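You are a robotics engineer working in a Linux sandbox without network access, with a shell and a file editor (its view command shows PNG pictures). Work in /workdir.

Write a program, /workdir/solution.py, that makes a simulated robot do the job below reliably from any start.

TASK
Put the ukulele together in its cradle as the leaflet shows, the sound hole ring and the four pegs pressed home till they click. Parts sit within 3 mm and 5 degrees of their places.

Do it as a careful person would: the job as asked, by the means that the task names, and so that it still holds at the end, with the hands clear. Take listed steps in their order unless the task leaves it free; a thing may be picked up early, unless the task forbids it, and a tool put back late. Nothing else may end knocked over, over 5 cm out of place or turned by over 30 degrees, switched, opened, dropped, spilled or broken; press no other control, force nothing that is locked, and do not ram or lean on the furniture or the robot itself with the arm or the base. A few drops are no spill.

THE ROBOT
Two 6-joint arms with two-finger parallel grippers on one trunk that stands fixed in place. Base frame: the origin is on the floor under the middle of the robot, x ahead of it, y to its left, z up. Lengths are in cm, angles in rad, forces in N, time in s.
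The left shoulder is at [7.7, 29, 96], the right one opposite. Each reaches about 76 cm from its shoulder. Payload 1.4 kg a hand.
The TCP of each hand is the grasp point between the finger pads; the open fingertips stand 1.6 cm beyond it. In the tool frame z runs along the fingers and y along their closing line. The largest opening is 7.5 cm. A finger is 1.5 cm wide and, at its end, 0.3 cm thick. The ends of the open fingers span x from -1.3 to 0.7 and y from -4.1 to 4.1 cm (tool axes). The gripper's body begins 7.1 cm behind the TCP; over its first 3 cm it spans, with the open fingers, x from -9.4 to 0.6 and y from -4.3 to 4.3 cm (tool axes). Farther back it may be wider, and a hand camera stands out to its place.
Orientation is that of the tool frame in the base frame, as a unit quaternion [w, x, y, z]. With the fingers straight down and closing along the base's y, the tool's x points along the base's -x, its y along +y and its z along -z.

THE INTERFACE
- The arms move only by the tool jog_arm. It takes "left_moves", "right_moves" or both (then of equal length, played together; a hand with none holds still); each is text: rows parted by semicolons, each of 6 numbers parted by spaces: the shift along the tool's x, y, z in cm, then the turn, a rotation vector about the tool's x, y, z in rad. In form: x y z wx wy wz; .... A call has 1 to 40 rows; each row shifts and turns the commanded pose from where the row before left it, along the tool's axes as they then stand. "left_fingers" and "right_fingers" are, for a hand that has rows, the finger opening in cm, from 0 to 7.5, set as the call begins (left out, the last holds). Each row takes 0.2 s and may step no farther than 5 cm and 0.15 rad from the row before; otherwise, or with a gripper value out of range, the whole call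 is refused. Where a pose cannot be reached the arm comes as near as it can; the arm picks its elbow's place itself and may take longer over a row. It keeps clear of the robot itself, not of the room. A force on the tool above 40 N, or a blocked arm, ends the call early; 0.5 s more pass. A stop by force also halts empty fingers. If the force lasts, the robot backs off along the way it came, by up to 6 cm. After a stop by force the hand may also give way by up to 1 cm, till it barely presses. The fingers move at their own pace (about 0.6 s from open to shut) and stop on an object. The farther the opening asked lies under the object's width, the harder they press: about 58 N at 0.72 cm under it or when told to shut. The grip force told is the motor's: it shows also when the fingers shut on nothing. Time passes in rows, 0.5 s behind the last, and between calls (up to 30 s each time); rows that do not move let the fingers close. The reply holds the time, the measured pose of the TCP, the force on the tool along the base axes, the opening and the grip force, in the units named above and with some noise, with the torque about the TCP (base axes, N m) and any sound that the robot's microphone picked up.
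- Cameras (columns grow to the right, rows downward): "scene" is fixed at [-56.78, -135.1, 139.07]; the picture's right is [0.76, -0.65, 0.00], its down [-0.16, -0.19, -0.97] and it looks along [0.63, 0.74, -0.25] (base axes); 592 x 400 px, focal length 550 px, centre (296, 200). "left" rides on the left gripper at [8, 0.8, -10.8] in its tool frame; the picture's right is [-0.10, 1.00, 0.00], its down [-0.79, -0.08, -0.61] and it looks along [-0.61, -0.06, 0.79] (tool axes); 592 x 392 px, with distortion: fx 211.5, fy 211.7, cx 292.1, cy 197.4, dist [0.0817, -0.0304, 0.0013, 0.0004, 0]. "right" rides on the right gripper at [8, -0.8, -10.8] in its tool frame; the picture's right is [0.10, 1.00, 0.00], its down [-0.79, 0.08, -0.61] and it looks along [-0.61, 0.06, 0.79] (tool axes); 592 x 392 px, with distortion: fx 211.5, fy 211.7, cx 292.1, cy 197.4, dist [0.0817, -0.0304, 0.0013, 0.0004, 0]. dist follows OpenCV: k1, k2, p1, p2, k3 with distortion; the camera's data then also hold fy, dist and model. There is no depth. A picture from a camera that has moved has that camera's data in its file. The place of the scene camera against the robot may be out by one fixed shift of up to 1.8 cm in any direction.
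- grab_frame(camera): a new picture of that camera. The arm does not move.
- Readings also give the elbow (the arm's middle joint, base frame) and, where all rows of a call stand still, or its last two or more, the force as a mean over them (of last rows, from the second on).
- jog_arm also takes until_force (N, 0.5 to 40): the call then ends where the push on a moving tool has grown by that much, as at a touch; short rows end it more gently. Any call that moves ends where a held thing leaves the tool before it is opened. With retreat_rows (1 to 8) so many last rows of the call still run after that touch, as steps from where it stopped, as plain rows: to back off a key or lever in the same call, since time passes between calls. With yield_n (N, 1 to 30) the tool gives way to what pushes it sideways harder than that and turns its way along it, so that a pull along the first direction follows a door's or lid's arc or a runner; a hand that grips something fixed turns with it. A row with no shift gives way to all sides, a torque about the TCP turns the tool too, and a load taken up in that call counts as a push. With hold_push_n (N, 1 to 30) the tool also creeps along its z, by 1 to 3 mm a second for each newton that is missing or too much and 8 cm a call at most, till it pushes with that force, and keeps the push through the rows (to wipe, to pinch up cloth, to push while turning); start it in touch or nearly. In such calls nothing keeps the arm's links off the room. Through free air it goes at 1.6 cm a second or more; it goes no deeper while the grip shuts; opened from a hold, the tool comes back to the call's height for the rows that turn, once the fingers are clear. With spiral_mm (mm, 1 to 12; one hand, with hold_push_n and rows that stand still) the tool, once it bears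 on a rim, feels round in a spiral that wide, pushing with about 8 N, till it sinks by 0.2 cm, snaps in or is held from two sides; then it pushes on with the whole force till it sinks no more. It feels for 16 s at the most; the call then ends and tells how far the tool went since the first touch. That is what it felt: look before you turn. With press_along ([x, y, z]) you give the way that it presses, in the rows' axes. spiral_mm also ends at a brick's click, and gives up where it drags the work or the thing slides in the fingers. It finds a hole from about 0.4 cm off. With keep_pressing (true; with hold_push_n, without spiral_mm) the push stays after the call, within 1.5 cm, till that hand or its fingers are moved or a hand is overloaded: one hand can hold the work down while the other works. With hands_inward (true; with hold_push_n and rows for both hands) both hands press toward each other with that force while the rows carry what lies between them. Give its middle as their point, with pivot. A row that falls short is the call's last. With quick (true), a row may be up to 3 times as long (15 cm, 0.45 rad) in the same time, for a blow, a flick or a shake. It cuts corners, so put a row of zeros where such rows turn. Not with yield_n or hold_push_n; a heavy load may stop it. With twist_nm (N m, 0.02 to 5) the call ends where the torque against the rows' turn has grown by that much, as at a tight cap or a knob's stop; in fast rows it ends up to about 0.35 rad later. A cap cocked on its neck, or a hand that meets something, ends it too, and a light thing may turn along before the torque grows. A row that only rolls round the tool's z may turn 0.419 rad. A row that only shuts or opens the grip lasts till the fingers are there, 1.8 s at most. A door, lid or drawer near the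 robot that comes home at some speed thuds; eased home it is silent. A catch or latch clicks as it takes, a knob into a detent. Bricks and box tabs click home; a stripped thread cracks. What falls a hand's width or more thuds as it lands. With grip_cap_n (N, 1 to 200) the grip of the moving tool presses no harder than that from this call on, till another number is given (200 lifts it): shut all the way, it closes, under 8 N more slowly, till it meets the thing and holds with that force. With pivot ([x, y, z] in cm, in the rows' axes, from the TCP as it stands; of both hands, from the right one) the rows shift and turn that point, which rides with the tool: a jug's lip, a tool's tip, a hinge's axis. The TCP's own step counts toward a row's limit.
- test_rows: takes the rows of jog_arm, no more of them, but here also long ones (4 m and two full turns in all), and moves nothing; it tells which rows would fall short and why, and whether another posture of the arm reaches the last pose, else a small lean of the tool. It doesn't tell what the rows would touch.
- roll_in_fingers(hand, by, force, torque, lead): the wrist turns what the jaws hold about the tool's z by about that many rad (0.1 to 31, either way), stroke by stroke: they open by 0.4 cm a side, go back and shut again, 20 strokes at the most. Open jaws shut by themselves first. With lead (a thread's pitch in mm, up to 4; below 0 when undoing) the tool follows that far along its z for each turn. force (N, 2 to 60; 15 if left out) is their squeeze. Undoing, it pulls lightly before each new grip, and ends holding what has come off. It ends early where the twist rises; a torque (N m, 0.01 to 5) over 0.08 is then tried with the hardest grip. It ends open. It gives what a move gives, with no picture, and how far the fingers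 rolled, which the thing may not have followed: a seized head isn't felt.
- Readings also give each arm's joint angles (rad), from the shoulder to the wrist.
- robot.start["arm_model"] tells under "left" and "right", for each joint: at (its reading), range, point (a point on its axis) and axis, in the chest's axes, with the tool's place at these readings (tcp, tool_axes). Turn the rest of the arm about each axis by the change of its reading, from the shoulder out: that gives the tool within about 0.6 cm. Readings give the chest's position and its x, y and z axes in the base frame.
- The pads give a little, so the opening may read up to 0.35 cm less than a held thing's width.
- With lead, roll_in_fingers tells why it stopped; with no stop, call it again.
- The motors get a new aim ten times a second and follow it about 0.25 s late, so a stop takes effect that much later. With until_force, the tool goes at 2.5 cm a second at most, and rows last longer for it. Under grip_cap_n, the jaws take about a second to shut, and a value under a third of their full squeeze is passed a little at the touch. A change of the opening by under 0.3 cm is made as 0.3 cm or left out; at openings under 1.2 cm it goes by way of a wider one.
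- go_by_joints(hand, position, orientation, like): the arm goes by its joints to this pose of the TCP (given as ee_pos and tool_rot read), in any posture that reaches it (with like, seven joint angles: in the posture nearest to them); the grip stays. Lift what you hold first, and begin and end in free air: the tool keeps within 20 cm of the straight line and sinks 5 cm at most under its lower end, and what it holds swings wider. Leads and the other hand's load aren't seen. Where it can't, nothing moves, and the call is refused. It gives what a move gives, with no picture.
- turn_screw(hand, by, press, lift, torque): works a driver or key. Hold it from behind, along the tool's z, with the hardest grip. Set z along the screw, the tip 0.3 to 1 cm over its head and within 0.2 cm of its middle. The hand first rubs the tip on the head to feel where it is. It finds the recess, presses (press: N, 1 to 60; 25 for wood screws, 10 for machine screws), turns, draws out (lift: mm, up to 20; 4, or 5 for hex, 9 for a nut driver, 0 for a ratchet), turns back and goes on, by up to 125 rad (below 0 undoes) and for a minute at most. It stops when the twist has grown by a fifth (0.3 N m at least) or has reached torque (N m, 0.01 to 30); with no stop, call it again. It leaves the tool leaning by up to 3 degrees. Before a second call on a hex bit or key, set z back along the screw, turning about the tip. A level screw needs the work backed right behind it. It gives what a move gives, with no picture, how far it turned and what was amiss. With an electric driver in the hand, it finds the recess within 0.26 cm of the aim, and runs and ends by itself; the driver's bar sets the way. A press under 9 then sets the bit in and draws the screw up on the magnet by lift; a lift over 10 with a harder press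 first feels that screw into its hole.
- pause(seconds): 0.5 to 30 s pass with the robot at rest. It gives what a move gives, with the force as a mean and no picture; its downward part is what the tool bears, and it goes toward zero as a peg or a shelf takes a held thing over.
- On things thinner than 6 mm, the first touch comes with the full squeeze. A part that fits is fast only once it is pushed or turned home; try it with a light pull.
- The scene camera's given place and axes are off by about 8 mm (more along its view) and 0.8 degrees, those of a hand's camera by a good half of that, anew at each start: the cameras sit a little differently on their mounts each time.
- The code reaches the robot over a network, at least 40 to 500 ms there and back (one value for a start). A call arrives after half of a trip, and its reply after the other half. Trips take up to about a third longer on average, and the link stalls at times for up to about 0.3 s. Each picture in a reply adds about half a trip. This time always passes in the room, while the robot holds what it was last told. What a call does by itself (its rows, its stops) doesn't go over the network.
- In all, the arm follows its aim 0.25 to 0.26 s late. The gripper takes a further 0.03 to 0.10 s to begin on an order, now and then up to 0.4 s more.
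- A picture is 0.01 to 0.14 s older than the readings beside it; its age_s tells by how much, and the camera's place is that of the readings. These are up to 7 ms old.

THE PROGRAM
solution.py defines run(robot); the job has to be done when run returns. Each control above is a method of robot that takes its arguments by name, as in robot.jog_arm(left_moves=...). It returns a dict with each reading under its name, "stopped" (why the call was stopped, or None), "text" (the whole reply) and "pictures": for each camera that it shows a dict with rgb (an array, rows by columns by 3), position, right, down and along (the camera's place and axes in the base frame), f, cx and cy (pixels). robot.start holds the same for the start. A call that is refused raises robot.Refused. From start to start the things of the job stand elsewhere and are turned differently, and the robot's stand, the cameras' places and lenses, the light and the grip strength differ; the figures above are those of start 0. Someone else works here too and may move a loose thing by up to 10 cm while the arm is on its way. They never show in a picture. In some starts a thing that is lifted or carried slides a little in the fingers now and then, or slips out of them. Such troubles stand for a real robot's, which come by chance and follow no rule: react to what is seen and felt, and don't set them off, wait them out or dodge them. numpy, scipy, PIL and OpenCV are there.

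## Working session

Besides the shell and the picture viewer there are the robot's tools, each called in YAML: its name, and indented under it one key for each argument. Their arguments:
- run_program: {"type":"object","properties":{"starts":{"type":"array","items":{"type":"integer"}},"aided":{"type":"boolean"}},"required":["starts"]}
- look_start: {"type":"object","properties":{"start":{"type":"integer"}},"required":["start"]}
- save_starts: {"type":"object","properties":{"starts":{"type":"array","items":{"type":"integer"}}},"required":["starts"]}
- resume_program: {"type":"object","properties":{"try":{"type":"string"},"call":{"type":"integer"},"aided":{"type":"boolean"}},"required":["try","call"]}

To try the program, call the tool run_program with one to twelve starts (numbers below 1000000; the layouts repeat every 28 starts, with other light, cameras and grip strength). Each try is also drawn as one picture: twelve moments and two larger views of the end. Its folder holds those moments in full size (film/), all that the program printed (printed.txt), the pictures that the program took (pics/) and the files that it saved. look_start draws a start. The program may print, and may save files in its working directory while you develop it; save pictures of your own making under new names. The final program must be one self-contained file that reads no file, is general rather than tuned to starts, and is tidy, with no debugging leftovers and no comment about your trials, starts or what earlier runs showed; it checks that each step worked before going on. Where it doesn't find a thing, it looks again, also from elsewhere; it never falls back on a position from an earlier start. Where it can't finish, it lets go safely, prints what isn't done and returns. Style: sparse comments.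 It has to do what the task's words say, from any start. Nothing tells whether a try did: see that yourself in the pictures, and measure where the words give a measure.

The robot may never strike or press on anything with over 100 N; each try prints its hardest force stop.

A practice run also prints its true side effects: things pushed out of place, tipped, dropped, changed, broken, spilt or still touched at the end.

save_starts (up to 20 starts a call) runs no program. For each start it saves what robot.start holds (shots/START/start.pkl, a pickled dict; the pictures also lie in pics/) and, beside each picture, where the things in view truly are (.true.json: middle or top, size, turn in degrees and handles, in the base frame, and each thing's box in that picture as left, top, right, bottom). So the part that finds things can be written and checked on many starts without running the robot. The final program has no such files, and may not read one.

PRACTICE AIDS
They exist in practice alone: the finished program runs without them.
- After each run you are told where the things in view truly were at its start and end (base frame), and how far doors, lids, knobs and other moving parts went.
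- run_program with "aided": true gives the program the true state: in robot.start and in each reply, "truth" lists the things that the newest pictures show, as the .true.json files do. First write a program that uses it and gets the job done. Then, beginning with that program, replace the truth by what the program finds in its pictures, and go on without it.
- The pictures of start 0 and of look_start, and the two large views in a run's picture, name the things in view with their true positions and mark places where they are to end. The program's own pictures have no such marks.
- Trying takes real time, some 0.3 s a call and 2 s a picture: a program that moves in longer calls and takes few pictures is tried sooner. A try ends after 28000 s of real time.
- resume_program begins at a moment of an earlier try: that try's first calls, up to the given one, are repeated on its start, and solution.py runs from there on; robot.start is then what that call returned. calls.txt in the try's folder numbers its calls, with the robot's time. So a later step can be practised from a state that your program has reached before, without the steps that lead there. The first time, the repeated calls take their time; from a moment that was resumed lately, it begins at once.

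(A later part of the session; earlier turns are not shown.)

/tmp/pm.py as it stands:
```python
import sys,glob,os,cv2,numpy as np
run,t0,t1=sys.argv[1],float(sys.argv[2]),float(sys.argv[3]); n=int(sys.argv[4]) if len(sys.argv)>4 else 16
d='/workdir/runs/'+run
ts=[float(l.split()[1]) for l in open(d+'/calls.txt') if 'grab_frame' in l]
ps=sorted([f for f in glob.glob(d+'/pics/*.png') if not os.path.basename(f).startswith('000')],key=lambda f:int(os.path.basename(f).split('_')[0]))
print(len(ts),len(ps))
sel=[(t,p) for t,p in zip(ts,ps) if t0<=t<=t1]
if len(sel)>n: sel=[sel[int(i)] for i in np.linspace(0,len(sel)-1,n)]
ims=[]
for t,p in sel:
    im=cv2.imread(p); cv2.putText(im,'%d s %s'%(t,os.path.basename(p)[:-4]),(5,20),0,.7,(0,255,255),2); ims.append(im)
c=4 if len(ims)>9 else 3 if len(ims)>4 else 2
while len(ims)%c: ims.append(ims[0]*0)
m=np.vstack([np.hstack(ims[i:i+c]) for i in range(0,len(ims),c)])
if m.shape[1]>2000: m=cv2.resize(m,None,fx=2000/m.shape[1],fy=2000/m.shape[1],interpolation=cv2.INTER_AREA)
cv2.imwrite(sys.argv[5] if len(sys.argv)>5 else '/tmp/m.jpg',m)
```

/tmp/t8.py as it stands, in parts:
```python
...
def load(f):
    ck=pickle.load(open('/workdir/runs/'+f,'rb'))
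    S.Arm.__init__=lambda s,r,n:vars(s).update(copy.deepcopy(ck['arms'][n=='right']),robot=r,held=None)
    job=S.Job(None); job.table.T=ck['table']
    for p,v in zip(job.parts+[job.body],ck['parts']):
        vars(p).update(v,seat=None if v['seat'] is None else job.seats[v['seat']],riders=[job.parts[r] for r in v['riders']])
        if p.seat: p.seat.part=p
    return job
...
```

View /tmp/a.jpg

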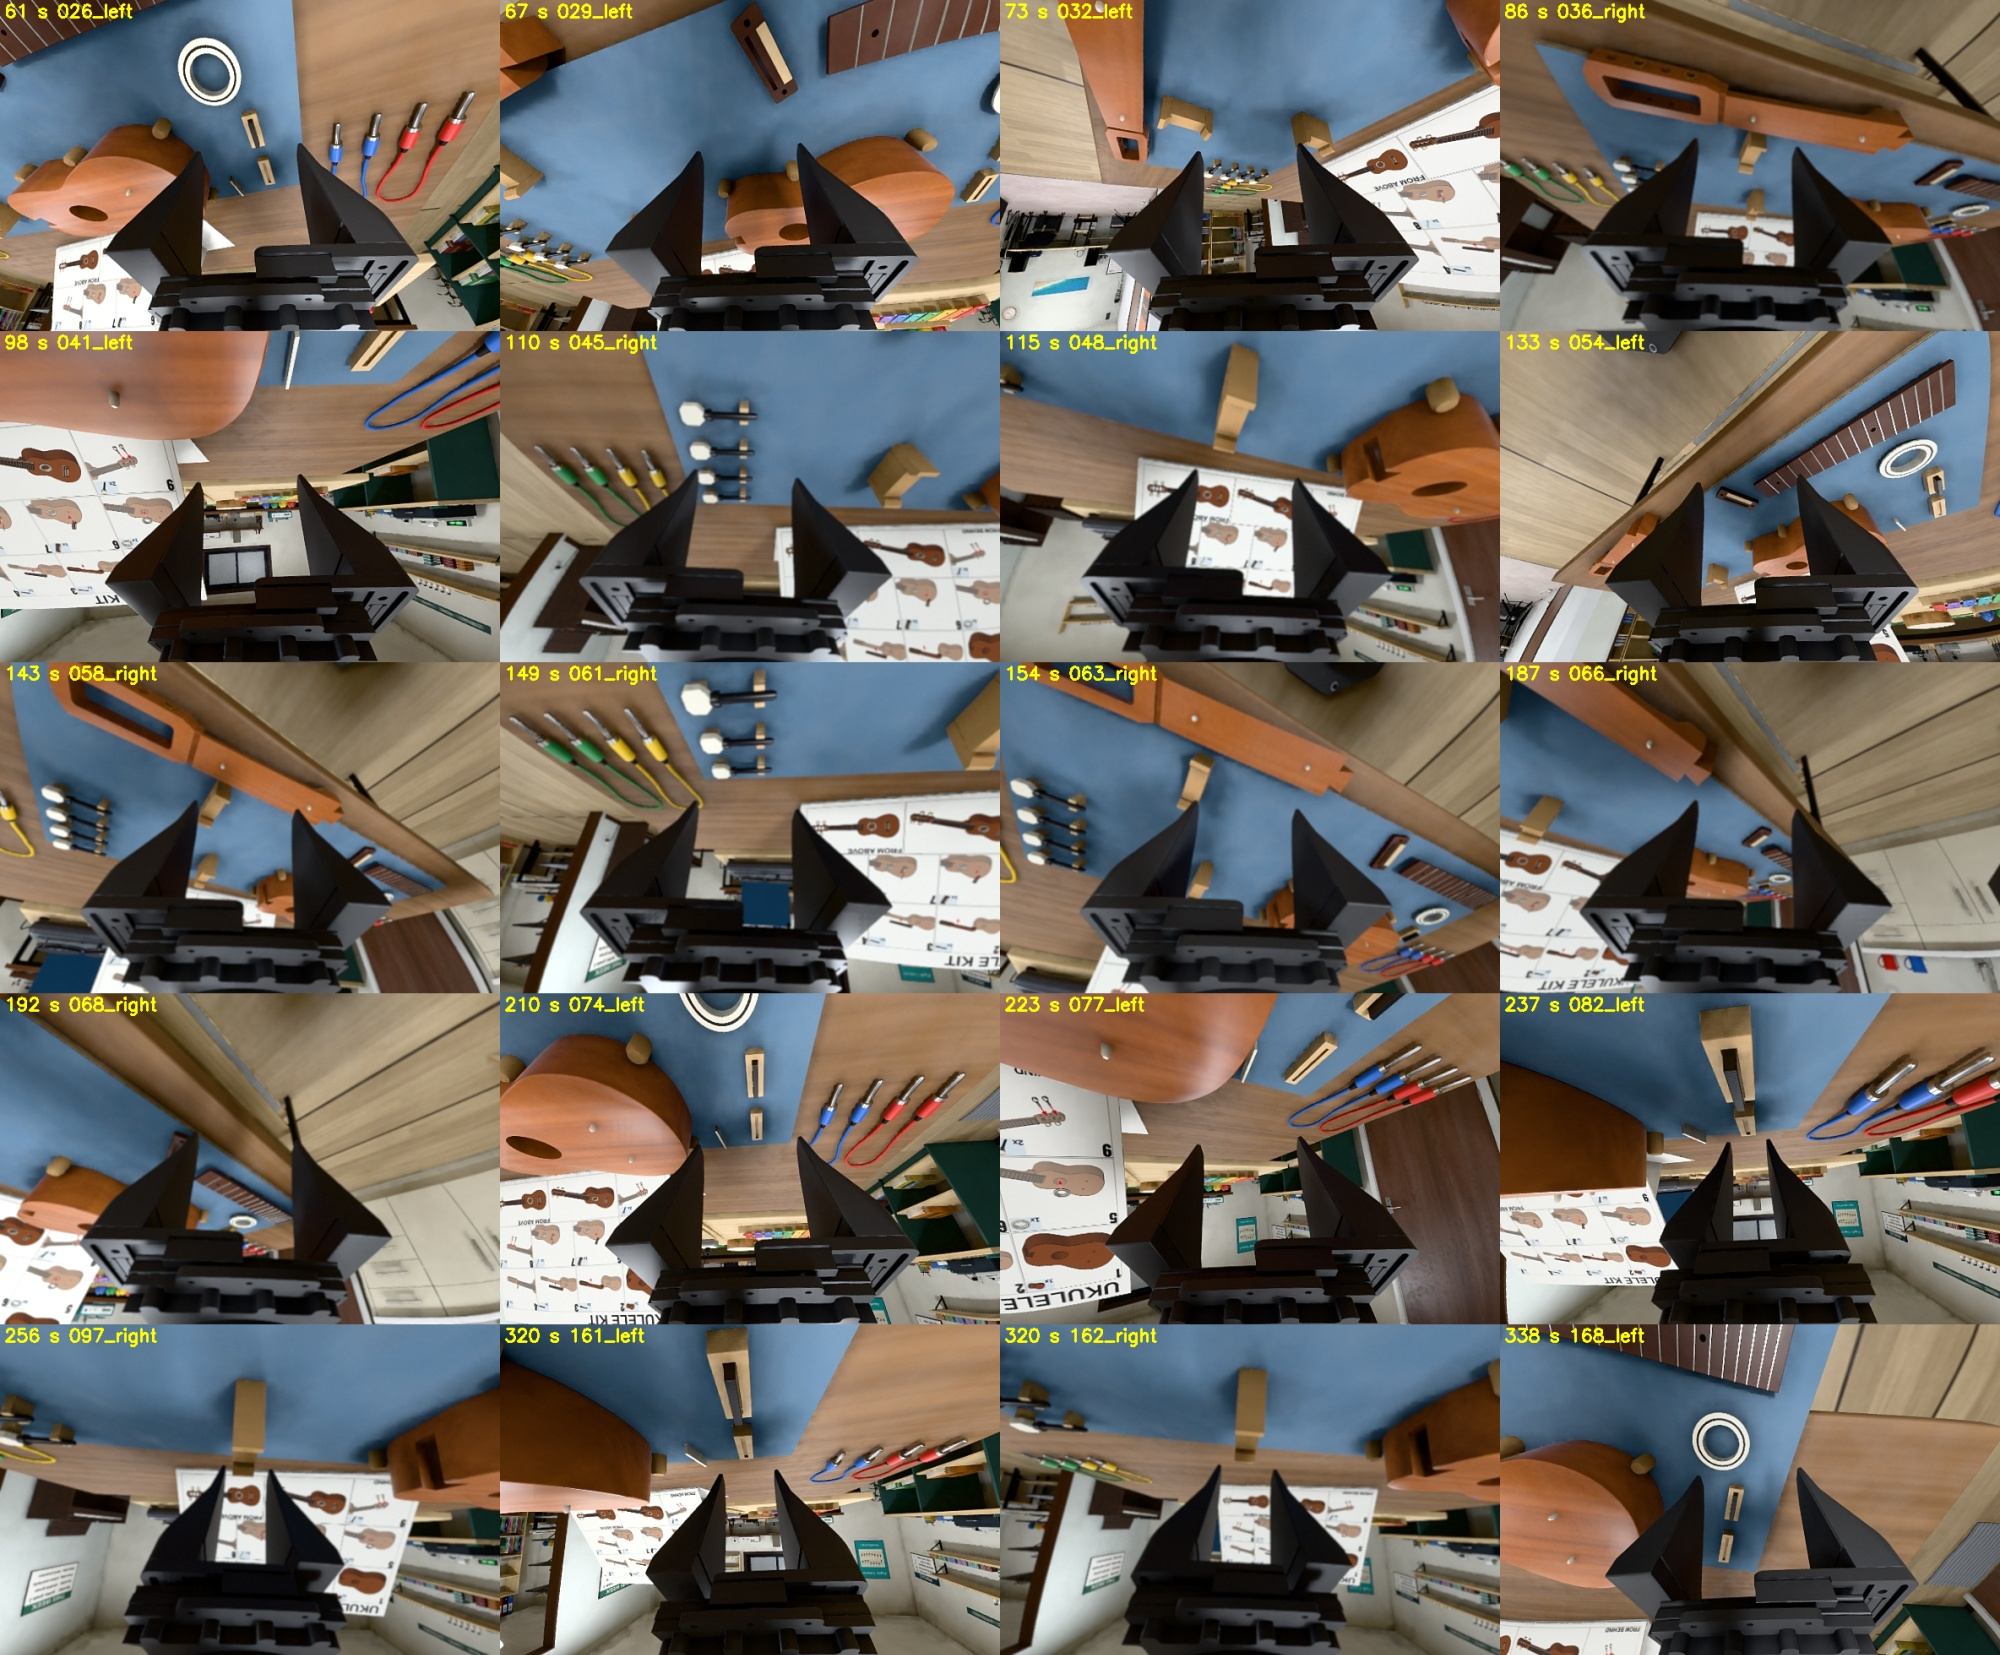

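View /tmp/b.jpg

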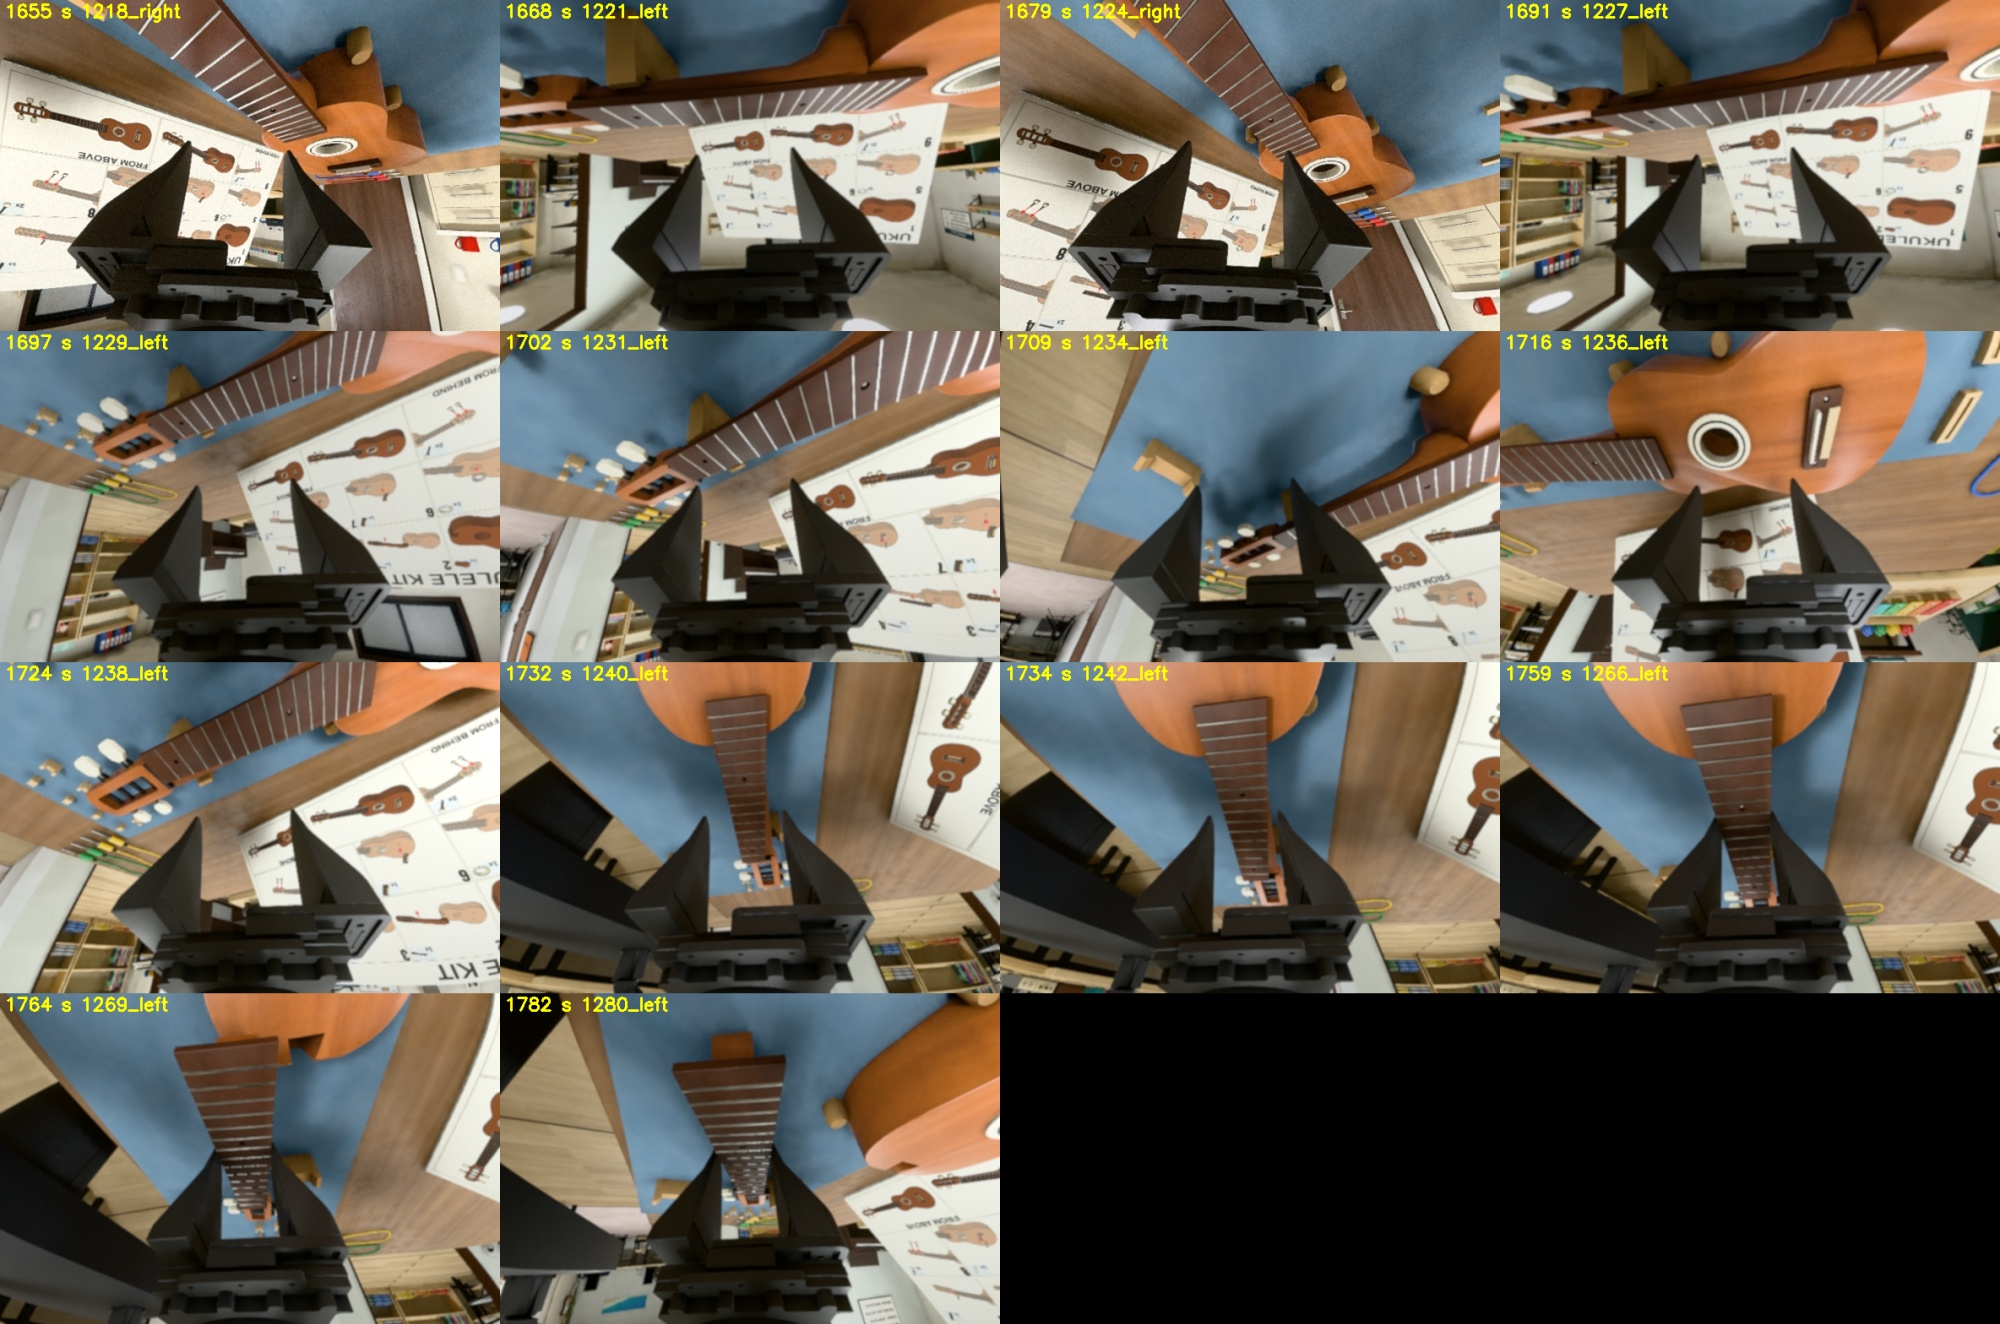

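```bash
cd /workdir/dev; sed -n '/^class Hands/,/def touch(/p' src/i_hands.py | grep -v "#DEV" | head -230; sed -n '/^def plan(/,/^def plan_drag/p' src/g_space.py | grep -v "#DEV"
```

```text
class Hands(Scene):
    """The moves that touch things."""

    def take_hold(self, arm, T, width, name, on_floor=False):
        way, near = T[:3, 2], moved(T, .3 * on_floor * Z)
        arm.exit = -3.5 * way
        arm.settle(backed(near, 1.6), FINGERTIPS, way, .08)
        if arm.advance(near, FINGERTIPS, way, stride=.45) and arm.short_of(near, FINGERTIPS, way) > .3:
            raise Trouble('the fingers met something beside the %s' % name)
        arm.relax()
        arm.settle(near, FINGERTIPS, 0 * way, .08, 10)
        if on_floor:
            arm.advance(T, FINGERTIPS, -Z, .4, .15, patience=.5, most=.7)
        arm.grip(0)
        arm.relax()
        return width - .5 < arm.opening < width + .3

    def pick(self, arm, part, grasp, hole=None):
        grasps = GRASPS[part.name]
        G, span, planned = grasps.approach[grasp], grasps.span[grasp], part.T @ grasps.approach[grasp]
        self.travel(arm, backed(planned, HOVER), opening_for(span, GAP + .4))
        part.loosen(.3, 3)
        view = self.look(arm, part)
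        if part.name == 'bridge':
            self.face(part, view)
        if part.name == 'ring':
            part.T = min((part.T @ turn for turn in SYMMETRIES['ring']), key=lambda T: norm(gap(planned, T @ G)[3:]))
        change = gap(planned, part.T @ G)
        if norm(change[:3]) > 1.2 or norm(change[3:]) > 10 * DEG:
            raise Trouble('the %s lies otherwise than planned' % part.name)
        part.tried.append((arm, grasp))
        arm.line(backed(part.T @ G, 2), opening=opening_for(span))
        self.look(arm, part, *[self.neck] * bool(hole))
        if hole:
            part.T = hole.hanging(part)
        if not self.take_hold(arm, part.T @ G, grasps.width[grasp], part.name, grasps.up[grasp, 2] == 0):
            self.lose(part)
            raise Trouble('the %s was missed' % part.name)
        tip = pose(FINGERTIPS[0])
        slip = gap(tip, inv(arm.T) @ part.T @ G @ tip) * (1, 0, 1, 0, 1, 0)
        part.T, part.riding, part.flat, arm.held = tip @ step(slip) @ inv(grasps.T[grasp] @ tip), True, False, part
        part.cov, part.not_at, part.handled, arm.exit = part.doubt(.04, 1.5), [], True, 3 * Z

    def lift(self, arm):
        arm.retreat(moved(arm.T, 2.8 * Z), .8)
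        arm.exit = None
        self.look(arm, arm.held)

    def leave(self, arm):
        """Opens the fingers a little and draws them back."""
        arm.relax()
        T, part, arm.exit = arm.T, arm.held, -3.5 * arm.T[:3, 2]
        arm.grip(min(arm.opening + 1, 7.5))
        if part:
            part.T, part.riding, part.flat, arm.held = T @ part.T, False, False, None
            part.cov = part.doubt(.12, 2.5)
        arm.retreat(backed(arm.T, 2), .6)
        arm.retreat(moved(backed(arm.T, 2), Z), 1.5, max(arm.opening, 4))
        arm.exit = None

    def put_down(self, arm, spot):
        part = arm.held
        self.travel(arm, moved(spot @ inv(part.T), 2 * Z))
        if part.found:
            self.look(arm, part)
        arm.exit = 3 * Z
        arm.advance(spot @ inv(part.T), FINGERTIPS, -Z, .2, .35, patience=.6)
        early = arm.short_of(spot @ inv(part.T), FINGERTIPS, -Z) > 1.2
        if early and apply(arm.T, FINGERTIPS[0])[2] > 1.5:
            raise Trouble('the %s cannot be put down there' % part.name)
        self.leave(arm)
        if early or part.name == 'peg' and lies_on_side(part):
            self.lose(part)
            self.find(part)
            return
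        if part.name != 'peg':
            middle, yaw = apply(spot, part.middle), rotvec(part.T[:3, :3] @ spot[:3, :3].T)[2]
            part.T = moved(turned_about(middle, rot(yaw * Z)) @ spot, (part.place - middle) * (1, 1, 0))
            part.flat, part.cov = part.name != 'neck', part.doubt((.15, .15, .03), (.3, .3, 2.5))
        self.look(arm, part)

    def drag(self, part, arm, T, shift):
        """Draws a part that no grasp reaches over the table, under the shut fingertips."""
        touch = inv(part.T) @ T
        self.travel(arm, backed(T, HOVER), 0)
        for distance in (HOVER, 2.5):
            arm.line(backed(T, distance))
            part.loosen(.2, 2)
            self.look(arm, part)
            T = pose((part.T @ touch)[:3, 3], T[:3, :3])
        arm.exit = 3 * unit(Z - T[:3, 2])
        arm.settle(moved(T, .8 * Z), FINGERTIPS, -Z, .08)
        arm.advance(T, FINGERTIPS, -Z, .7, .2)
        arm.bear(FINGERTIPS[0], HEAVY)
        arm.follow([moved(arm.T, share * shift) for share in np.linspace(0, 1, 30)])
        self.withdraw(arm)
        part.T, part.tried, part.handled = moved(part.T, shift), [], True
        self.lose(part)

    def lay_aside(self, arm):
        space, part = self.space(), arm.held
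        spots, cost = free_spots(part, space, laid(self.placed(arm)))
        tool = spots @ inv(part.T)
        if not len(cost):
            raise Trouble('there is no room for the %s' % part.name)
        cost = cost + strain(arm, [tool, backed(tool, 4)]).clip(0, 10) + 50 * (leeway(arm.joints(tool)) < 0)
        cost += CRAMPED[space.room(arm, moved(tool, .3 * Z), min(arm.opening + 1, 7.5))].clip(0, 30)
        cost += .03 * norm(tool[:, :3, 3] - arm.T[:3, 3]) + self.random.uniform(0, 1, len(cost))
        self.put_down(arm, spots[cost.argmin()])

    def insert(self, fit):
        """Brings the held part over its seat and feels it in."""
        arm, part, seat = fit.arm, fit.part, fit.seat
        feel = dict(neck=self.sink_neck, fretboard=self.pin_fretboard, nut=self.slide_nut).get(part.name, self.wipe_in)
        for attempt in range(4):
            if not attempt or part.name == 'fretboard':
                self.travel(arm, fit.goal(seat.entry + 1.5, -5.5 * X * (part.name == 'fretboard')))
                self.look(arm, part, *[self.neck] * (seat.carrier is self.neck))
            if part.name == 'fretboard':
                arm.line(fit.goal(seat.entry + 1.2))
            arm.line(fit.goal(seat.entry + .45))
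            fit.hover(.45, tolerance=.1, tries=4)
            self.look(arm, part, *[self.neck] * (part.name == 'nut'))
            arm.exit = (seat.entry + 1) * Z
            done = feel(fit, np.cross(self.random.normal(0, .025 * min(attempt, 4), 3), Z))
            if done:
                return
            fit.back_out(.35)
        raise Trouble('the %s does not go in' % part.name)

    def sink_neck(self, fit, off):
        """Tips the neck so that one corner of its dovetail dips into the socket, and wipes that corner into its place.
        There the heel may still bear on the rim, so it is drawn back a little."""
        arm, seat, side = fit.arm, fit.seat, self.random.choice((-1, 1))
        corner, entered = unit(side * X + Y), lambda: fit.left() < seat.entry - .6
        fit.tilt = np.array([-2.5, 3 * side, 0]) * DEG
        fit.touch_down(seat.entry, off - .35 * corner)
        for way, beyond, most in (corner, .45, 1.), (-Y, .35, .6):
            fit.wipe(way, beyond, most, entered, steer=0)
            fit.bear(FIRMER)
        fit.twist(1.5, 2, entered)
        for pitch in (-.7, -3, 1.3, -5, -.7):
            if entered() and fit.left() > .15:
                fit.tilt = pitch * DEG * X
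                arm.relax()
                arm.line(fit.goal(fit.left(), fit.off()))
                arm.press(fit.goal(), apply(fit.part.T, seat.probes.mean(0) + 2 * Z), seat.way, 3, sway=1.3 * DEG)
        fit.tilt = 0 * Z
        arm.relax()
        return fit.left() < DEEP

    def pin_fretboard(self, fit, off):
        """Dips the narrow end and wipes it along the neck till its hole takes the pin; then swings the wide end onto the other."""
        across, along = fit.seat.T[:3, :2].T
        fit.pivot, fit.tilt = fit.seat.probes[1], 1.5 * DEG * X
        rim = fit.touch_down(fit.seat.entry, off - .5 * along)
        sunk = lambda depth: fit.left() < rim - depth
        for side, aside in (1, 0), (-1, .1), (1, -.1):
            caught = fit.wipe(side * along, .5, .7, lambda: sunk(.2), off + aside * across)
            if caught or sunk(.2):
                break
        fit.bear(FIRMER)
        fit.twist(.6, 3, lambda: sunk(.42))
        fit.tip(0 * Z)
        return fit.left() < min(rim, fit.seat.entry) - .2

    def wipe_in(self, fit, off):
        """Sets the part down beside its seat, which tells the rim's height, and wipes it to and fro till it is caught.
        One that goes into a hollow dips its leading edge, and is then levelled under a load that keeps it in."""
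        kind, entry = fit.seat.kind, fit.seat.entry
        ahead = fit.seat.T[:3, 0] if kind == 'saddle' else unit(fit.arm.T[:3, 0] * (-1, -1, 0))
        dip = lambda way: fit.within_reach(DIPS.get(kind, 0) * np.cross(Z, way))
        ahead = max(ahead, -ahead, key=lambda way: norm(dip(way)).round(3))
        rim = min(fit.touch_down(entry, off - .55 * ahead), entry + .22)
        dropped = lambda: fit.left() < rim - (.13 if kind == 'ring' else .28)
        for k, (side, aside) in enumerate(((1, 0), (-1, .09), (1, -.09))):
            fit.tip(dip(side * ahead))
            until = (lambda: False) if kind in DIPS else dropped
            caught = fit.wipe(side * ahead, .55, 1.1, until, off + aside * np.cross(Z, ahead), .7 * (kind != 'ring'))
            if caught or dropped():
                fit.tip(0 * Z, HEAVY if kind in DIPS else FIRMER)
                fit.twist(1.5, 3, lambda: fit.left() < rim - .4)
                fit.bear()
            if dropped() or caught and k:
                break
        done, fit.tilt = dropped() and not fit.tilt.any(), 0 * Z
        return done

    def slide_nut(self, fit, _):
        """Wipes the nut over the head to the fretboard's end, and back if need be. It leans, so that its rear edge catches in the groove."""
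        arm, way = fit.arm, fit.seat.T[:3, 1]
        fit.tilt = NUT_TILT
        fit.touch_down(.2, -.45 * way)
        fit.wipe(way, .35, 1.)
        fit.bear()
        fit.twist(1.5, 1)
        fit.wipe(-way, .2, .5, lambda: fit.left() < .15)
        arm.relax()
        fit.tilt = 0 * Z
        arm.settle(fit.goal(np.clip(fit.left(), 0, .1), fit.off() * Y / 2), fit.probes, -Z, .15, 4)
        self.look(arm, fit.part, self.neck)
        return fit.left() < .4 and (abs(fit.off()[:2]) < (.6, .22)).all()

    def thread(self, fit):
        """Finds the hole with the peg's tip. Where the tip meets the head, that tells how far it is from the camera."""
        arm, part, seat = fit.arm, fit.part, fit.seat
        self.look(arm, part, self.neck)
        for y, z in POKES:
            fit.hover(1.5, tolerance=.1, tries=4)
            self.look(arm, part, self.neck)
            fit.hover(1.3, y * Y + z * Z, .07)
            arm.exit = -(seat.entry + 1) * seat.way
            fit.advance(seat.entry - 2.2, y * Y + z * Z, patience=.6, most=1.6)
            stopped = fit.left()
            arm.relax()
            recoil = fit.left() - stopped
            self.look(arm, part, self.neck)
            if fit.left() < THREADED and seat.holds(self.placed(arm)):
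                return
            ray, short = unit(part.T[:3, 3] - arm.mount[:3, 3]), fit.left() - recoil - seat.entry
            if ray @ part.T[:3, 0] > .5 and abs(short) < .8:
                part.T = moved(part.T, (short - np.clip(short, -.25, .12)) * ray / (ray @ part.T[:3, 0]))
            fit.back_out(1.5)
        raise Trouble('the peg does not go in')

    def start_peg(self, fit, started):
        """Brings the held peg to where it begins to bind; from any deeper it would spring out when let go.
        If it sticks before that, its tip circles in the hole."""
        arm, part, seat = fit.arm, fit.part, fit.seat
        if not started:
def plan(arms, part, seat, space, later=None):
    """The best next move of a part: into its seat, or to a spot on the board from which that is easier.

    With `later`, the arms as they will stand to the board when the part is fitted, it is always to a spot.
    """
    grasps = GRASPS[part.name]
    on_floor = part.points[:, 2].min() < .3
    usable = (grasps.up @ part.T[2, :3] > .6) & (on_floor | (part.T[2, 2] < .97) | (grasps.span == grasps.width))
    if part.name == 'nut' and not on_floor:
        usable &= grasps.width < 3  # by its ends it would take the fretboard along
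    upright = np.flatnonzero(usable)
    take, fit, routes = {}, {}, [Route(np.inf, None, None, None)]
    for arm, fitter in zip(arms, later or arms):
        tried = sum(1.2 * (norm(grasps.approach - grasps.approach[k]).sum(1) < 1.2) for other, k in part.tried if other is arm)
        take[arm] = np.full(len(grasps.T), np.inf)
        take[arm][upright] = (grasps.cost + tried)[upright] + strain_lying(arm, grasps, upright, part.T, space)
        cost, turns = strain_seated(fitter, seat, space)
        k = (take[arm] + cost).argmin()
        routes += [] if later else [Route(take[arm][k] + cost[k], arm, k, (seat, turns[k]))]
        fit[fitter] = cost + grasps.cost + np.where(grasps.up[:, 2] > .6, 0, np.inf)
    best = min(routes, key=lambda route: route.cost)
    if best.cost < 3.5 or seat.holds(part) and (np.isfinite(best.cost) or part.name == 'peg'):
        return best

    def leg(costs, spots, space=None):
        table = np.full((len(spots), len(arms), len(grasps.T)), np.inf)
        for k, (arm, cost) in enumerate(costs.items()):
            chosen = np.argsort(cost)[:60]
            table[:, k, chosen] = cost[chosen] + strain_lying(arm, grasps, chosen, spots, space, False)
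        return table.reshape(len(spots), len(arms) * len(grasps.T))

    ways = [(RESTING[part.name][0], fit)]
    if lies_on_side(part) and part.name == 'peg':
        ways = [(laid(part), fit)]
    elif lies_on_side(part):
        raising = (grasps.up @ part.T[2, :3] > .6) & (grasps.T[:, 2, 2] < -.75) & (grasps.width > 3) & (grasps.span == grasps.width)
        ways.append((laid(part), dict.fromkeys(arms, np.where(raising, 8, np.inf))))
    for turn, onward in ways:
        spots, extra = free_spots(part, space, turn)
        lying = spots @ pose(turn=turn.T) if part.name == 'peg' else spots
        extra = extra + 2.5 + .004 * norm(part.place - spots[:, :3, :3] @ part.middle - spots[:, :3, 3])
        first = np.argsort(extra + leg(take, spots).min(1) + leg(onward, lying).min(1).clip(0, 20))[:80]
        put, total = leg(take, spots[first], space), extra[first] + leg(onward, lying[first], space).min(1).clip(0, 20)
        for spot, costs, rest in zip(spots[first], put, total):
            k, grasp = divmod(costs.argmin(), len(grasps.T))
            routes.append(Route(costs.min() + rest, arms[k], grasp, spot))
    return min(routes, key=lambda route: route.cost)


def plan_drag(arms, part, space):
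```

```bash
cd /workdir/dev; grep -v "#DEV" src/e_find.py; sed -n '/^class Part/,/^class Seat/p' src/f_parts.py | grep -v "#DEV"; grep -n "^RESTING" -A4 src/*.py; grep -n "^TABLE_Z\|^BOARD\|def kept_out" -A5 src/*.py | head -50; cat run_a.py; python - <<'E'
import glob,json
seen={}
for f in glob.glob('/workdir/shots/*/pics/*.true.json'):
    d=json.load(open(f)); L=d if isinstance(d,list) else d.get('things',d.get('truth',[]))
    for t in L:
        if 'neck' in t.get('name',''): seen[f.split('/')[3]]=(t.get('centre'),t.get('yaw'),t.get('tilt'))
print(len(seen),{k:v for k,v in seen.items() if v[0] and v[0][2] not in (77.2,76.2)})
E
```

```text
# ---------------------------------------------------------------- finding

def rays_of(view, stride):
    height, width = view.rgb.shape[:2]
    pixels = np.stack(np.meshgrid(np.arange(0, width, stride), np.arange(0, height, stride)), -1).astype(float)
    camera = np.array([[view.f[0], 0, view.centre[0]], [0, view.f[1], view.centre[1]], [0, 0, 1]])
    return cv2.undistortPoints(pixels.reshape(-1, 1, 2), camera, np.array(view.dist, float)).reshape(pixels.shape)


def sampled(view, image, points):
    """The image's values where points in the camera's axes show; zero outside."""
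    u = points[..., :2] / np.maximum(points[..., 2:], .1)
    return cv2.remap(image.astype(np.float32), view.pixels(u).astype(np.float32), None, cv2.INTER_LINEAR)


def align_by_colour(view, hand, seed):
    """Brings a view that is far off near enough for the edges to take over."""
    cost, u = view.cost[:, ::8, ::8], rays_of(view, 8).reshape(-1, 2)
    rays = np.c_[u, np.ones(len(u))].astype(np.float32)
    chosen = np.isinf(view.cast(hand, u)[0]) & (unit(rays) @ (view.T @ view.mount)[2, :3] < -.3) & (cost.min(0) < 8).ravel()
    material, rays = cost.argmin(0).ravel()[chosen], rays[chosen]
    on_felt = np.select([material == FELT, np.isin(material, (WOOD, DARK))], [1, -.05], -.4)
    on_body = np.select([material == FELT, material == WOOD], [-1, .6], 0)
    random, cov = np.random.default_rng(seed), view.cov
    for blur in np.geomspace(2, .3, 12):
        guesses = random.multivariate_normal(np.zeros(6), cov, 500)
        cameras = np.array([view.T @ step(guess) @ view.mount for guess in guesses], np.float32)
        way = np.moveaxis(cameras[:, :3, :3] @ rays.T, 1, 0)
        origin = cameras[:, :3, 3].T[..., None]
        (x, y), top = (origin[:2] + way[:2] * (z - origin[2]) / np.minimum(way[2], -.01) for z in (0, TOP))
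        board = np.minimum(16 - abs(x + 6.5), 40 - abs(y + 14))
        body = np.max([r - np.hypot(p[0], p[1] - middle) for p in ((x, y), top) for middle, r in ((4.6, 7.5), (-6.3, 5.8))], 0)
        score = np.clip(board / blur, -1, 1) @ on_felt + np.clip(body / blur, -1, 1) @ on_body
        best = guesses[np.argsort(-score)[:30]]
        view.T, cov = view.T @ step(best.mean(0)), np.cov(best.T) + .15 * cov


def agreement(result, things):
    count = sum(result[t][1] for t in things)
    return sum(result[t][0] * result[t][1] for t in things) / max(count, 1e-6), count


def unexplained(view, things, thin):
    """For each material, how much each pixel speaks for something of it that is not among the things.

    Thin parts are told by their contrast with the surroundings, which holds in the hand's shadow too.
    """
    u = rays_of(view, 2)
    depth, owner, material, _ = view.cast(things, u.reshape(-1, 2))
    full = lambda image: cv2.resize(image.reshape(u.shape[:2]).astype(np.uint8), view.rgb.shape[1::-1], interpolation=cv2.INTER_NEAREST)
    grown = lambda mask, size: cv2.dilate(full(mask), np.ones((size, size), np.uint8)) > 0
    if thin:
        light = np.uint8(np.log(cv2.GaussianBlur(view.rgb.sum(2), (0, 0), .5) + 18) * 38)
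        contrast = [(light.astype(np.float32) - cv2.medianBlur(light, size)) / 38 for size in (19, 49)]
        brighter, darker = np.maximum(contrast[0], contrast[1] - .15), np.maximum(-contrast[0], -contrast[1] - .3)
        height = apply(view.T @ view.mount, np.c_[u.reshape(-1, 2), np.ones(len(depth))] * depth.clip(0, 999)[:, None])[:, 2]
        bare = ~grown(~np.array([t.name in ('board', 'table', 'body') for t in things] + [False])[owner] | (height > 4), 4)
        _, patch, sizes, _ = cv2.connectedComponentsWithStats(np.uint8(view.cost[BONE] < 5))
        paper = cv2.dilate(np.uint8((patch > 0) & (sizes[patch, cv2.CC_STAT_AREA] > 2500)), np.ones((13, 13), np.uint8)) > 0
        return {BONE: np.clip(10 * brighter - .5, -2, 4) * (bare & ~paper), BLACK: np.clip(7 * darker - .5, -2, 4) * bare}
    known = np.full(view.rgb.shape[:2], 6, np.float32)
    for m in np.unique(material):
        known = np.where(grown(material == m, 3), np.minimum(known, view.cost[m]), known)
    return np.clip(known - view.cost, -3, 4) * ~full(np.isin(material, (HAND, ROOM))).astype(bool)


def template(shape, turn):
    """Points and materials of a lying part's upper faces, and points round it."""
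    corners = shape.edges[:, 0] @ turn.T
    low, high = corners.min(0), corners.max(0)
    grid = np.stack(np.meshgrid(*[np.arange(low[k] - 1.25, high[k] + 1.3, .1) for k in (0, 1)]), -1)
    rays = np.c_[grid.reshape(-1, 2), np.full(grid[..., 0].size, -300.)]
    depth, face = shape.cast(300 * turn[2], rays @ turn)
    inside = np.isfinite(depth)
    away = cv2.distanceTransform((~inside).reshape(grid.shape[:2]).astype(np.uint8), cv2.DIST_L2, 3).ravel()
    random = np.random.default_rng(0)
    top, around = (random.choice(np.flatnonzero(m), n) for m, n in ((inside, 110), ((away > 7) & (away < 11), 50)))
    materials = shape.materials[face[top]]
    return (np.c_[rays[top, :2], 300 * (1 - depth[top]) - low[2]], materials,
            np.c_[rays[around, :2], np.full(50, (high[2] - low[2]) / 2)], np.bincount(materials).argmax(), -low[2])


def kept_out(points, table, margin=0.):
    x, y = np.moveaxis((points - table[:2, 3]) @ table[:2, :2], -1, 0)
    return (x > 17.5) | np.any([(x0 < x) & (x < x1) & (y0 - margin < y) & (y < y1 + margin) for x0, x1, y0, y1, _ in KEEP_OUT], 0)


def candidates(view, evidence, shape, turn, floor, allowed, count):
    """The likeliest poses of a part that lies at some height, turned any way about the vertical."""
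    cell, pad = .2, 160
    top, materials, around, main, rise = template(shape, turn)
    plan = np.stack(np.meshgrid(np.arange(-34, 32, cell), np.arange(-64, 42, cell), indexing='ij'), -1)
    to_camera, maps = inv(view.T @ view.mount), {}
    keys = [(m, z, 1) for m, z in zip(materials, np.round(2 * top[:, 2] - .4) / 2)] + [(main, z, -1) for z in around[:, 2]]
    for m, z, sign in set(keys):
        seen = sampled(view, evidence[m], apply(to_camera, np.dstack([plan, np.full(plan.shape[:2], floor + z)])))
        maps[m, z, sign] = np.pad(seen / len(top) if sign > 0 else -.7 * np.maximum(seen, 0) / len(around), pad)
    size = norm(shape.high - shape.low)
    yaws, stride = np.arange(0, 360, 3 if size > 15 else 10) * DEG, 2 if size > 5 else 1
    score = np.zeros((len(yaws), *plan[::stride, ::stride].shape[:2]), np.float32)
    for total, yaw in zip(score, yaws):
        for key, (i, j) in zip(keys, np.round(np.r_[top, around] @ rot(yaw * Z)[:2].T / cell).astype(int) + pad):
            total += maps[key][i:i + plan.shape[0]:stride, j:j + plan.shape[1]:stride]
    score *= allowed(plan[::stride, ::stride])
    for _ in range(count):
        k, i, j = np.unravel_index(score.argmax(), score.shape)
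        if score[k, i, j] < .3:
            return
        yield pose((*plan[stride * i, stride * j], floor + rise), rot(yaws[k] * Z) @ turn)
        score[np.cos(yaws - yaws[k]) > 0, max(i - 5, 0):i + 6, max(j - 5, 0):j + 6] = 0


def presence(view, things, part):
    """About 1 if the picture has the colours of the part and 0 if those behind it; and the share of it in view."""
    corners = apply(view.frame(part), part.shape.edges[:, 0])
    u = np.clip(corners[:, :2] / np.maximum(corners[:, 2:], 1), -1.8, 1.8)
    grid = np.stack(np.meshgrid(*np.linspace(u.min(0) - .035, u.max(0) + .035, 80).T), -1)
    u, inside = grid.reshape(-1, 2), view.within(grid, 1).ravel()
    front, covered, _, colour = view.cast([part], u)
    back, _, material, behind = view.cast([t for t in things if t is not part], u)
    shown, seen = inside & (front < back + .05) & (covered == 0), view.colours(grid).reshape(-1, 3).clip(0)
    around = inside & (covered < 0) & ~np.isin(material, (HAND, ROOM, DARK))
    if shown.sum() < 5 or around.sum() < 20:
        return 0., 0.
    gain = np.median((seen[around] + 5) / (behind[around] + 5), 0)
    gain = np.sqrt(gain * gain.mean())
    wanted, found = (np.log((c + 25) / (behind[shown] + 25)) for c in (colour[shown], seen[shown] / gain))
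    return (wanted * found).sum() / ((wanted ** 2).sum() + .01), shown.sum() / (covered == 0).sum()
class Part(Thing):
    def __init__(self, kind):
        super().__init__(kind, SHAPES[kind])
        self.found, self.flat, self.handled, self.seat = False, False, False, None
        self.last_seen, self.not_at, self.tried, self.put_off = None, [], [], 0
        self.middle = (self.shape.low + self.shape.high) / 2

    def doubt(self, shift, turn, upright=True):
        """Covariance of the pose from deviations about the part's middle, in the axes it is given in or its own."""
        R = self.T[:3, :3].T if upright else np.eye(3)
        A = np.block([[R, np.cross(np.eye(3), self.middle) @ R], [np.zeros((3, 3)), R]])
        return A @ spread(shift, turn) @ A.T

    def loosen(self, shift, turn):
        """Allows for a move; a part that lies flat can only slide."""
        freedom = .08 if self.flat else 1
        self.cov = self.cov + self.doubt((shift, shift, shift * freedom), (turn * freedom, turn * freedom, turn))

    def slide(self, shift, turn):
        """Covariance of the pose of a part that may have slid between the pads."""
        R = self.T[:3, :3].T
        A = np.block([[R, R @ np.cross(np.eye(3), PADS - self.T[:3, 3])], [np.zeros((3, 3)), R]])
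        return A @ spread((shift, .03, shift), (.6, turn, .6)) @ A.T

    def expect(self, watched):
        """Allows for what the part may have done since the last picture."""
        if self.riding:
            self.cov = self.slide(.08, 2.5) if self.masked else self.slide(.04, .35) if self.name == 'peg' else self.cov + self.slide(.1, 4)
        elif self.name == 'body':
            self.move_to(step(.7 * gap(np.eye(4), self.T) * (1, 1, 0, 0, 0, 1)))
            self.cov = spread((.1, .1, .01), (.03, .1, 1)) if watched else spread((.05, .05, .01), (.03, .05, .2))
        elif self.seat:
            yaw = np.clip(gap(self.seat.T, self.T)[5], -3 * DEG, 3 * DEG)
            self.move_to(self.seat.T @ pose(turn=rot(yaw * Z)))
            self.cov = spread((.04, .08, .03), (.2, .6, 2) if watched else (.15, .5, .3))
        else:
            self.loosen(*((.1, 1.) if watched else (.02, .2)))

    @property
    def masked(self):
        """Whether it is held so that the fingers hide too much of it for a wide search."""
        return self.riding and (self.name == 'nut' or self.name == 'saddle' and abs(self.T[1, 0]) > .7)

    @property
    def points(self):
        return apply(self.T, self.shape.points)

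    @property
    def place(self):
        return apply(self.T, self.middle)

    def floor(self):
        """The height of the board or the table, if all of the part is over one of them."""
        over = (abs(self.points[:, :2] - (-6.5, -14)) < (16, 40)).all(1)
        return 0 if over.all() else None if over.any() else TABLE_Z


# How far a part may seem off its place, along the seat's axes and in degrees: to be home, and to be on its way there.
HOME = dict(fretboard=(.4, .45, .22, 3), nut=(.16, .3, .2, 10), bridge=(.35, .35, .22, 4), saddle=(.35, .3, .2, 8))
STARTED = dict(neck=(1, .6, 3, 9), fretboard=(.25, .3, .42, 3), nut=(1.6, .25, .4, 12), ring=(.3, .3, .75, 7),
               bridge=(.25, .25, .42, 5), saddle=(.25, .2, .4, 8), peg=(4.5, .8, .8, 20))


class Seat:
src/f_parts.py:6:RESTING = {kind: [rot(angle * DEG * X) for angle in dict(neck=[5], nut=[0, 90], saddle=[0, 90]).get(kind, [0])] for kind in SHAPES}
src/f_parts.py-7-# A peg lies on its rest, or its button has slid off to one side.
src/f_parts.py-8-PEG_LIES = [np.eye(4)] + [turned_about(-1.2 * X, rot(side * 8 * DEG * Z) @ rot(-6 * DEG * Y) @ rot(side * 72 * DEG * X)) for side in (-1, 1)]
src/f_parts.py-9-HOLDERS = dict(neck=[pose((-16.5, -17.95, NECK_DEPTH))], fretboard=[pose((-18, 19.41, .8))], nut=[pose((-3.5, 20.5, .75))],
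src/f_parts.py-10-               saddle=[pose((4, 20.5, .75))], peg=[pose((x, -44.4, 1.6), rot(np.pi / 2 * Z)) @ T for T in PEG_LIES for x in PEG_RESTS])
src/b_shapes.py:122:TABLE_Z = -.9
src/b_shapes.py-123-SOUND_HOLE_Y = v(-3.54)
src/b_shapes.py-124-BRIDGE_PIN = (v(2.8), v(5.14))
src/b_shapes.py-125-NECK_PINS = (v(-3.31), v(-14.93))
src/b_shapes.py-126-NECK_DEPTH = v(4.15)
src/b_shapes.py-127-GROOVE = (v(-17.87), v(-18.47))
--
src/e_find.py:83:def kept_out(points, table, margin=0.):
src/e_find.py-84-    x, y = np.moveaxis((points - table[:2, 3]) @ table[:2, :2], -1, 0)
src/e_find.py-85-    return (x > 17.5) | np.any([(x0 < x) & (x < x1) & (y0 - margin < y) & (y < y1 + margin) for x0, x1, y0, y1, _ in KEEP_OUT], 0)
src/e_find.py-86-
src/e_find.py-87-
src/e_find.py-88-def candidates(view, evidence, shape, turn, floor, allowed, count):
_run=run; _Job=Job
def run(robot):
    import traceback,pickle,os,time
    global checkpoint,Job
    class Count:
        n=0; start=robot.start; Refused=robot.Refused; pics=0; k=0
        def __getattr__(s,k):
            def f(**a):
                if os.path.exists('STOP'): raise Stop
                Count.n+=1; Count.pics+=k=='grab_frame'; r=getattr(robot,k)(**a)
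                if r.get('truth'): TRUTH['now']=r['truth']['things'] if isinstance(r['truth'],dict) else r['truth']
                return r
            return f
    t0=time.time(); cfg=eval(open('/workdir/dev/cfg.txt').read()); cfg={**cfg.get('all',{}),**cfg.get(int(os.getcwd().split('start')[-1]),{})}
    TRUTH['also']=cfg.get('also',('body',)); SKIP[:]=cfg.get('skip',())
    class Stop(Exception): pass
    global log
    log0=log
    def log(*a):
        log0(*a); Count.tr=getattr(Count,'tr',0)+(a[0]=='TROUBLE')
        if Count.tr>cfg.get('troubles',99) and a[0]=='TROUBLE': raise Stop
    def checkpoint(job):
        Count.k+=1; P=job.parts+[job.body]
        pickle.dump(dict(n=Count.n,k=Count.k,table=job.table.T,hauls=job.hauls,clicked=[s.felt for s in job.seats],arms=[{a:v for a,v in vars(x).items() if a not in('robot','held','partner')} for x in job.arms],
            parts=[dict({a:v for a,v in vars(p).items() if a not in('shape','seat','riders','tried')},seat=p.seat and job.seats.index(p.seat),riders=[job.parts.index(r) for r in p.riders]) for p in P]),open('ck%d.pkl'%Count.k,'wb'))
        done=sum(bool(s.part) for s in job.seats)
        log('CHECKPOINT',Count.k,'done',done,'call',Count.n,'pics',Count.pics,'t',int(time.time()-t0))
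        pickle.dump(DUMPS,open('dumps.pkl','wb'))
        if done>=cfg.get('stop',99) or Count.k>=cfg.get('stopk',99): raise Stop
    if cfg.get('short'):
        def assemble(j):
            for st in (j.survey,j.bring_near,j.clear_neck_rest): j.attempt(st)
            j.attempt(j.fill,j.seats[0],tries=4); j.attempt(j.inspect)
        _Job.assemble=assemble
    if cfg.get('ck'):
        d=pickle.load(open(cfg['ck'],'rb')); Count.n=d['n']; Count.k=d['k']-2; Arm.__init__=lambda s,r,n:vars(s).update(d['arms'][n=='right'],robot=r,held=None)
        def Job(r):
            job=_Job(r); job.table.T=d['table']; job.hauls=d['hauls']; job.located=set(job.arms)
            for s,c in zip(job.seats,d['clicked']): s.felt=c
            for p,v in zip(job.parts+[job.body],d['parts']):
                vars(p).update(v,seat=None if v['seat'] is None else job.seats[v['seat']],riders=[job.parts[r] for r in v['riders']])
                if p.seat: p.seat.part=p
            exec(cfg.get('code',''),globals(),locals())
            return job
    try: _run(Count())
    except Stop: pass
    except Exception: print(traceback.format_exc()[-500:])
    pickle.dump(DUMPS,open('dumps.pkl','wb'))
48 {'23': ([41.3, -39.2, 76.3], -90.0, 7), '11': ([41.9, 1.9, 75.7], 76.0, 3), '0': ([40.1, -21.1, 75.7], -84.0, 3), '22': ([45.0, -17.0, 75.7], -84.0, 3), '15': ([37.9, -37.9, 75.8], -109.0, 7)}
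```

```bash
cd /workdir; python /tmp/pm.py 055_start1049 560 1660 24 /tmp/b.jpg; cat runs/055_start1036/pics/036_right.json | head -c 900; cat dev/build.py
```

```text
156 156
{"position": [27.76, -25.14, 91.65], "right": [-0.259, 0.9649, -0.0429], "down": [0.4963, 0.1711, 0.8511], "along": [0.8286, 0.1992, -0.5233], "f": 211.5, "cx": 292.1, "cy": 197.4, "fy": 211.7, "dist": [0.0817, -0.0304, 0.0013, 0.0004, 0], "model": "radial", "age_s": 0.031}import re,glob,sys,types
def source(upto=None,strip=True):
    fs=[f for f in sorted(glob.glob('/workdir/dev/src/*.py')) if upto is None or f.split('/')[-1][0]<=upto]
    s='\n\n'.join(open(f).read() for f in fs)
    return re.sub(r'\bv\((-?[\d.]+)\)',r'\1',s) if strip else s
def module(upto=None):
    m=types.ModuleType('S'); s=source(upto); open('/workdir/dev/_all.py','w').write(s); exec(compile(s,'/workdir/dev/_all.py','exec'),m.__dict__); return m
if __name__=='__main__':
    s=source()
    if '--final' in sys.argv: sys.argv.remove('--final'); s=re.sub(r'\n{4,}','\n\n\n',''.join(l for l in s.splitlines(True) if '#DEV' not in l)).rstrip()+'\n'
    if len(sys.argv)>1: s+='\n\n'+'\n'.join(open(f).read() for f in sys.argv[1:])
    open('/workdir/solution.py','w').write(s); compile(s,'s','exec')
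```

View /tmp/b.jpg

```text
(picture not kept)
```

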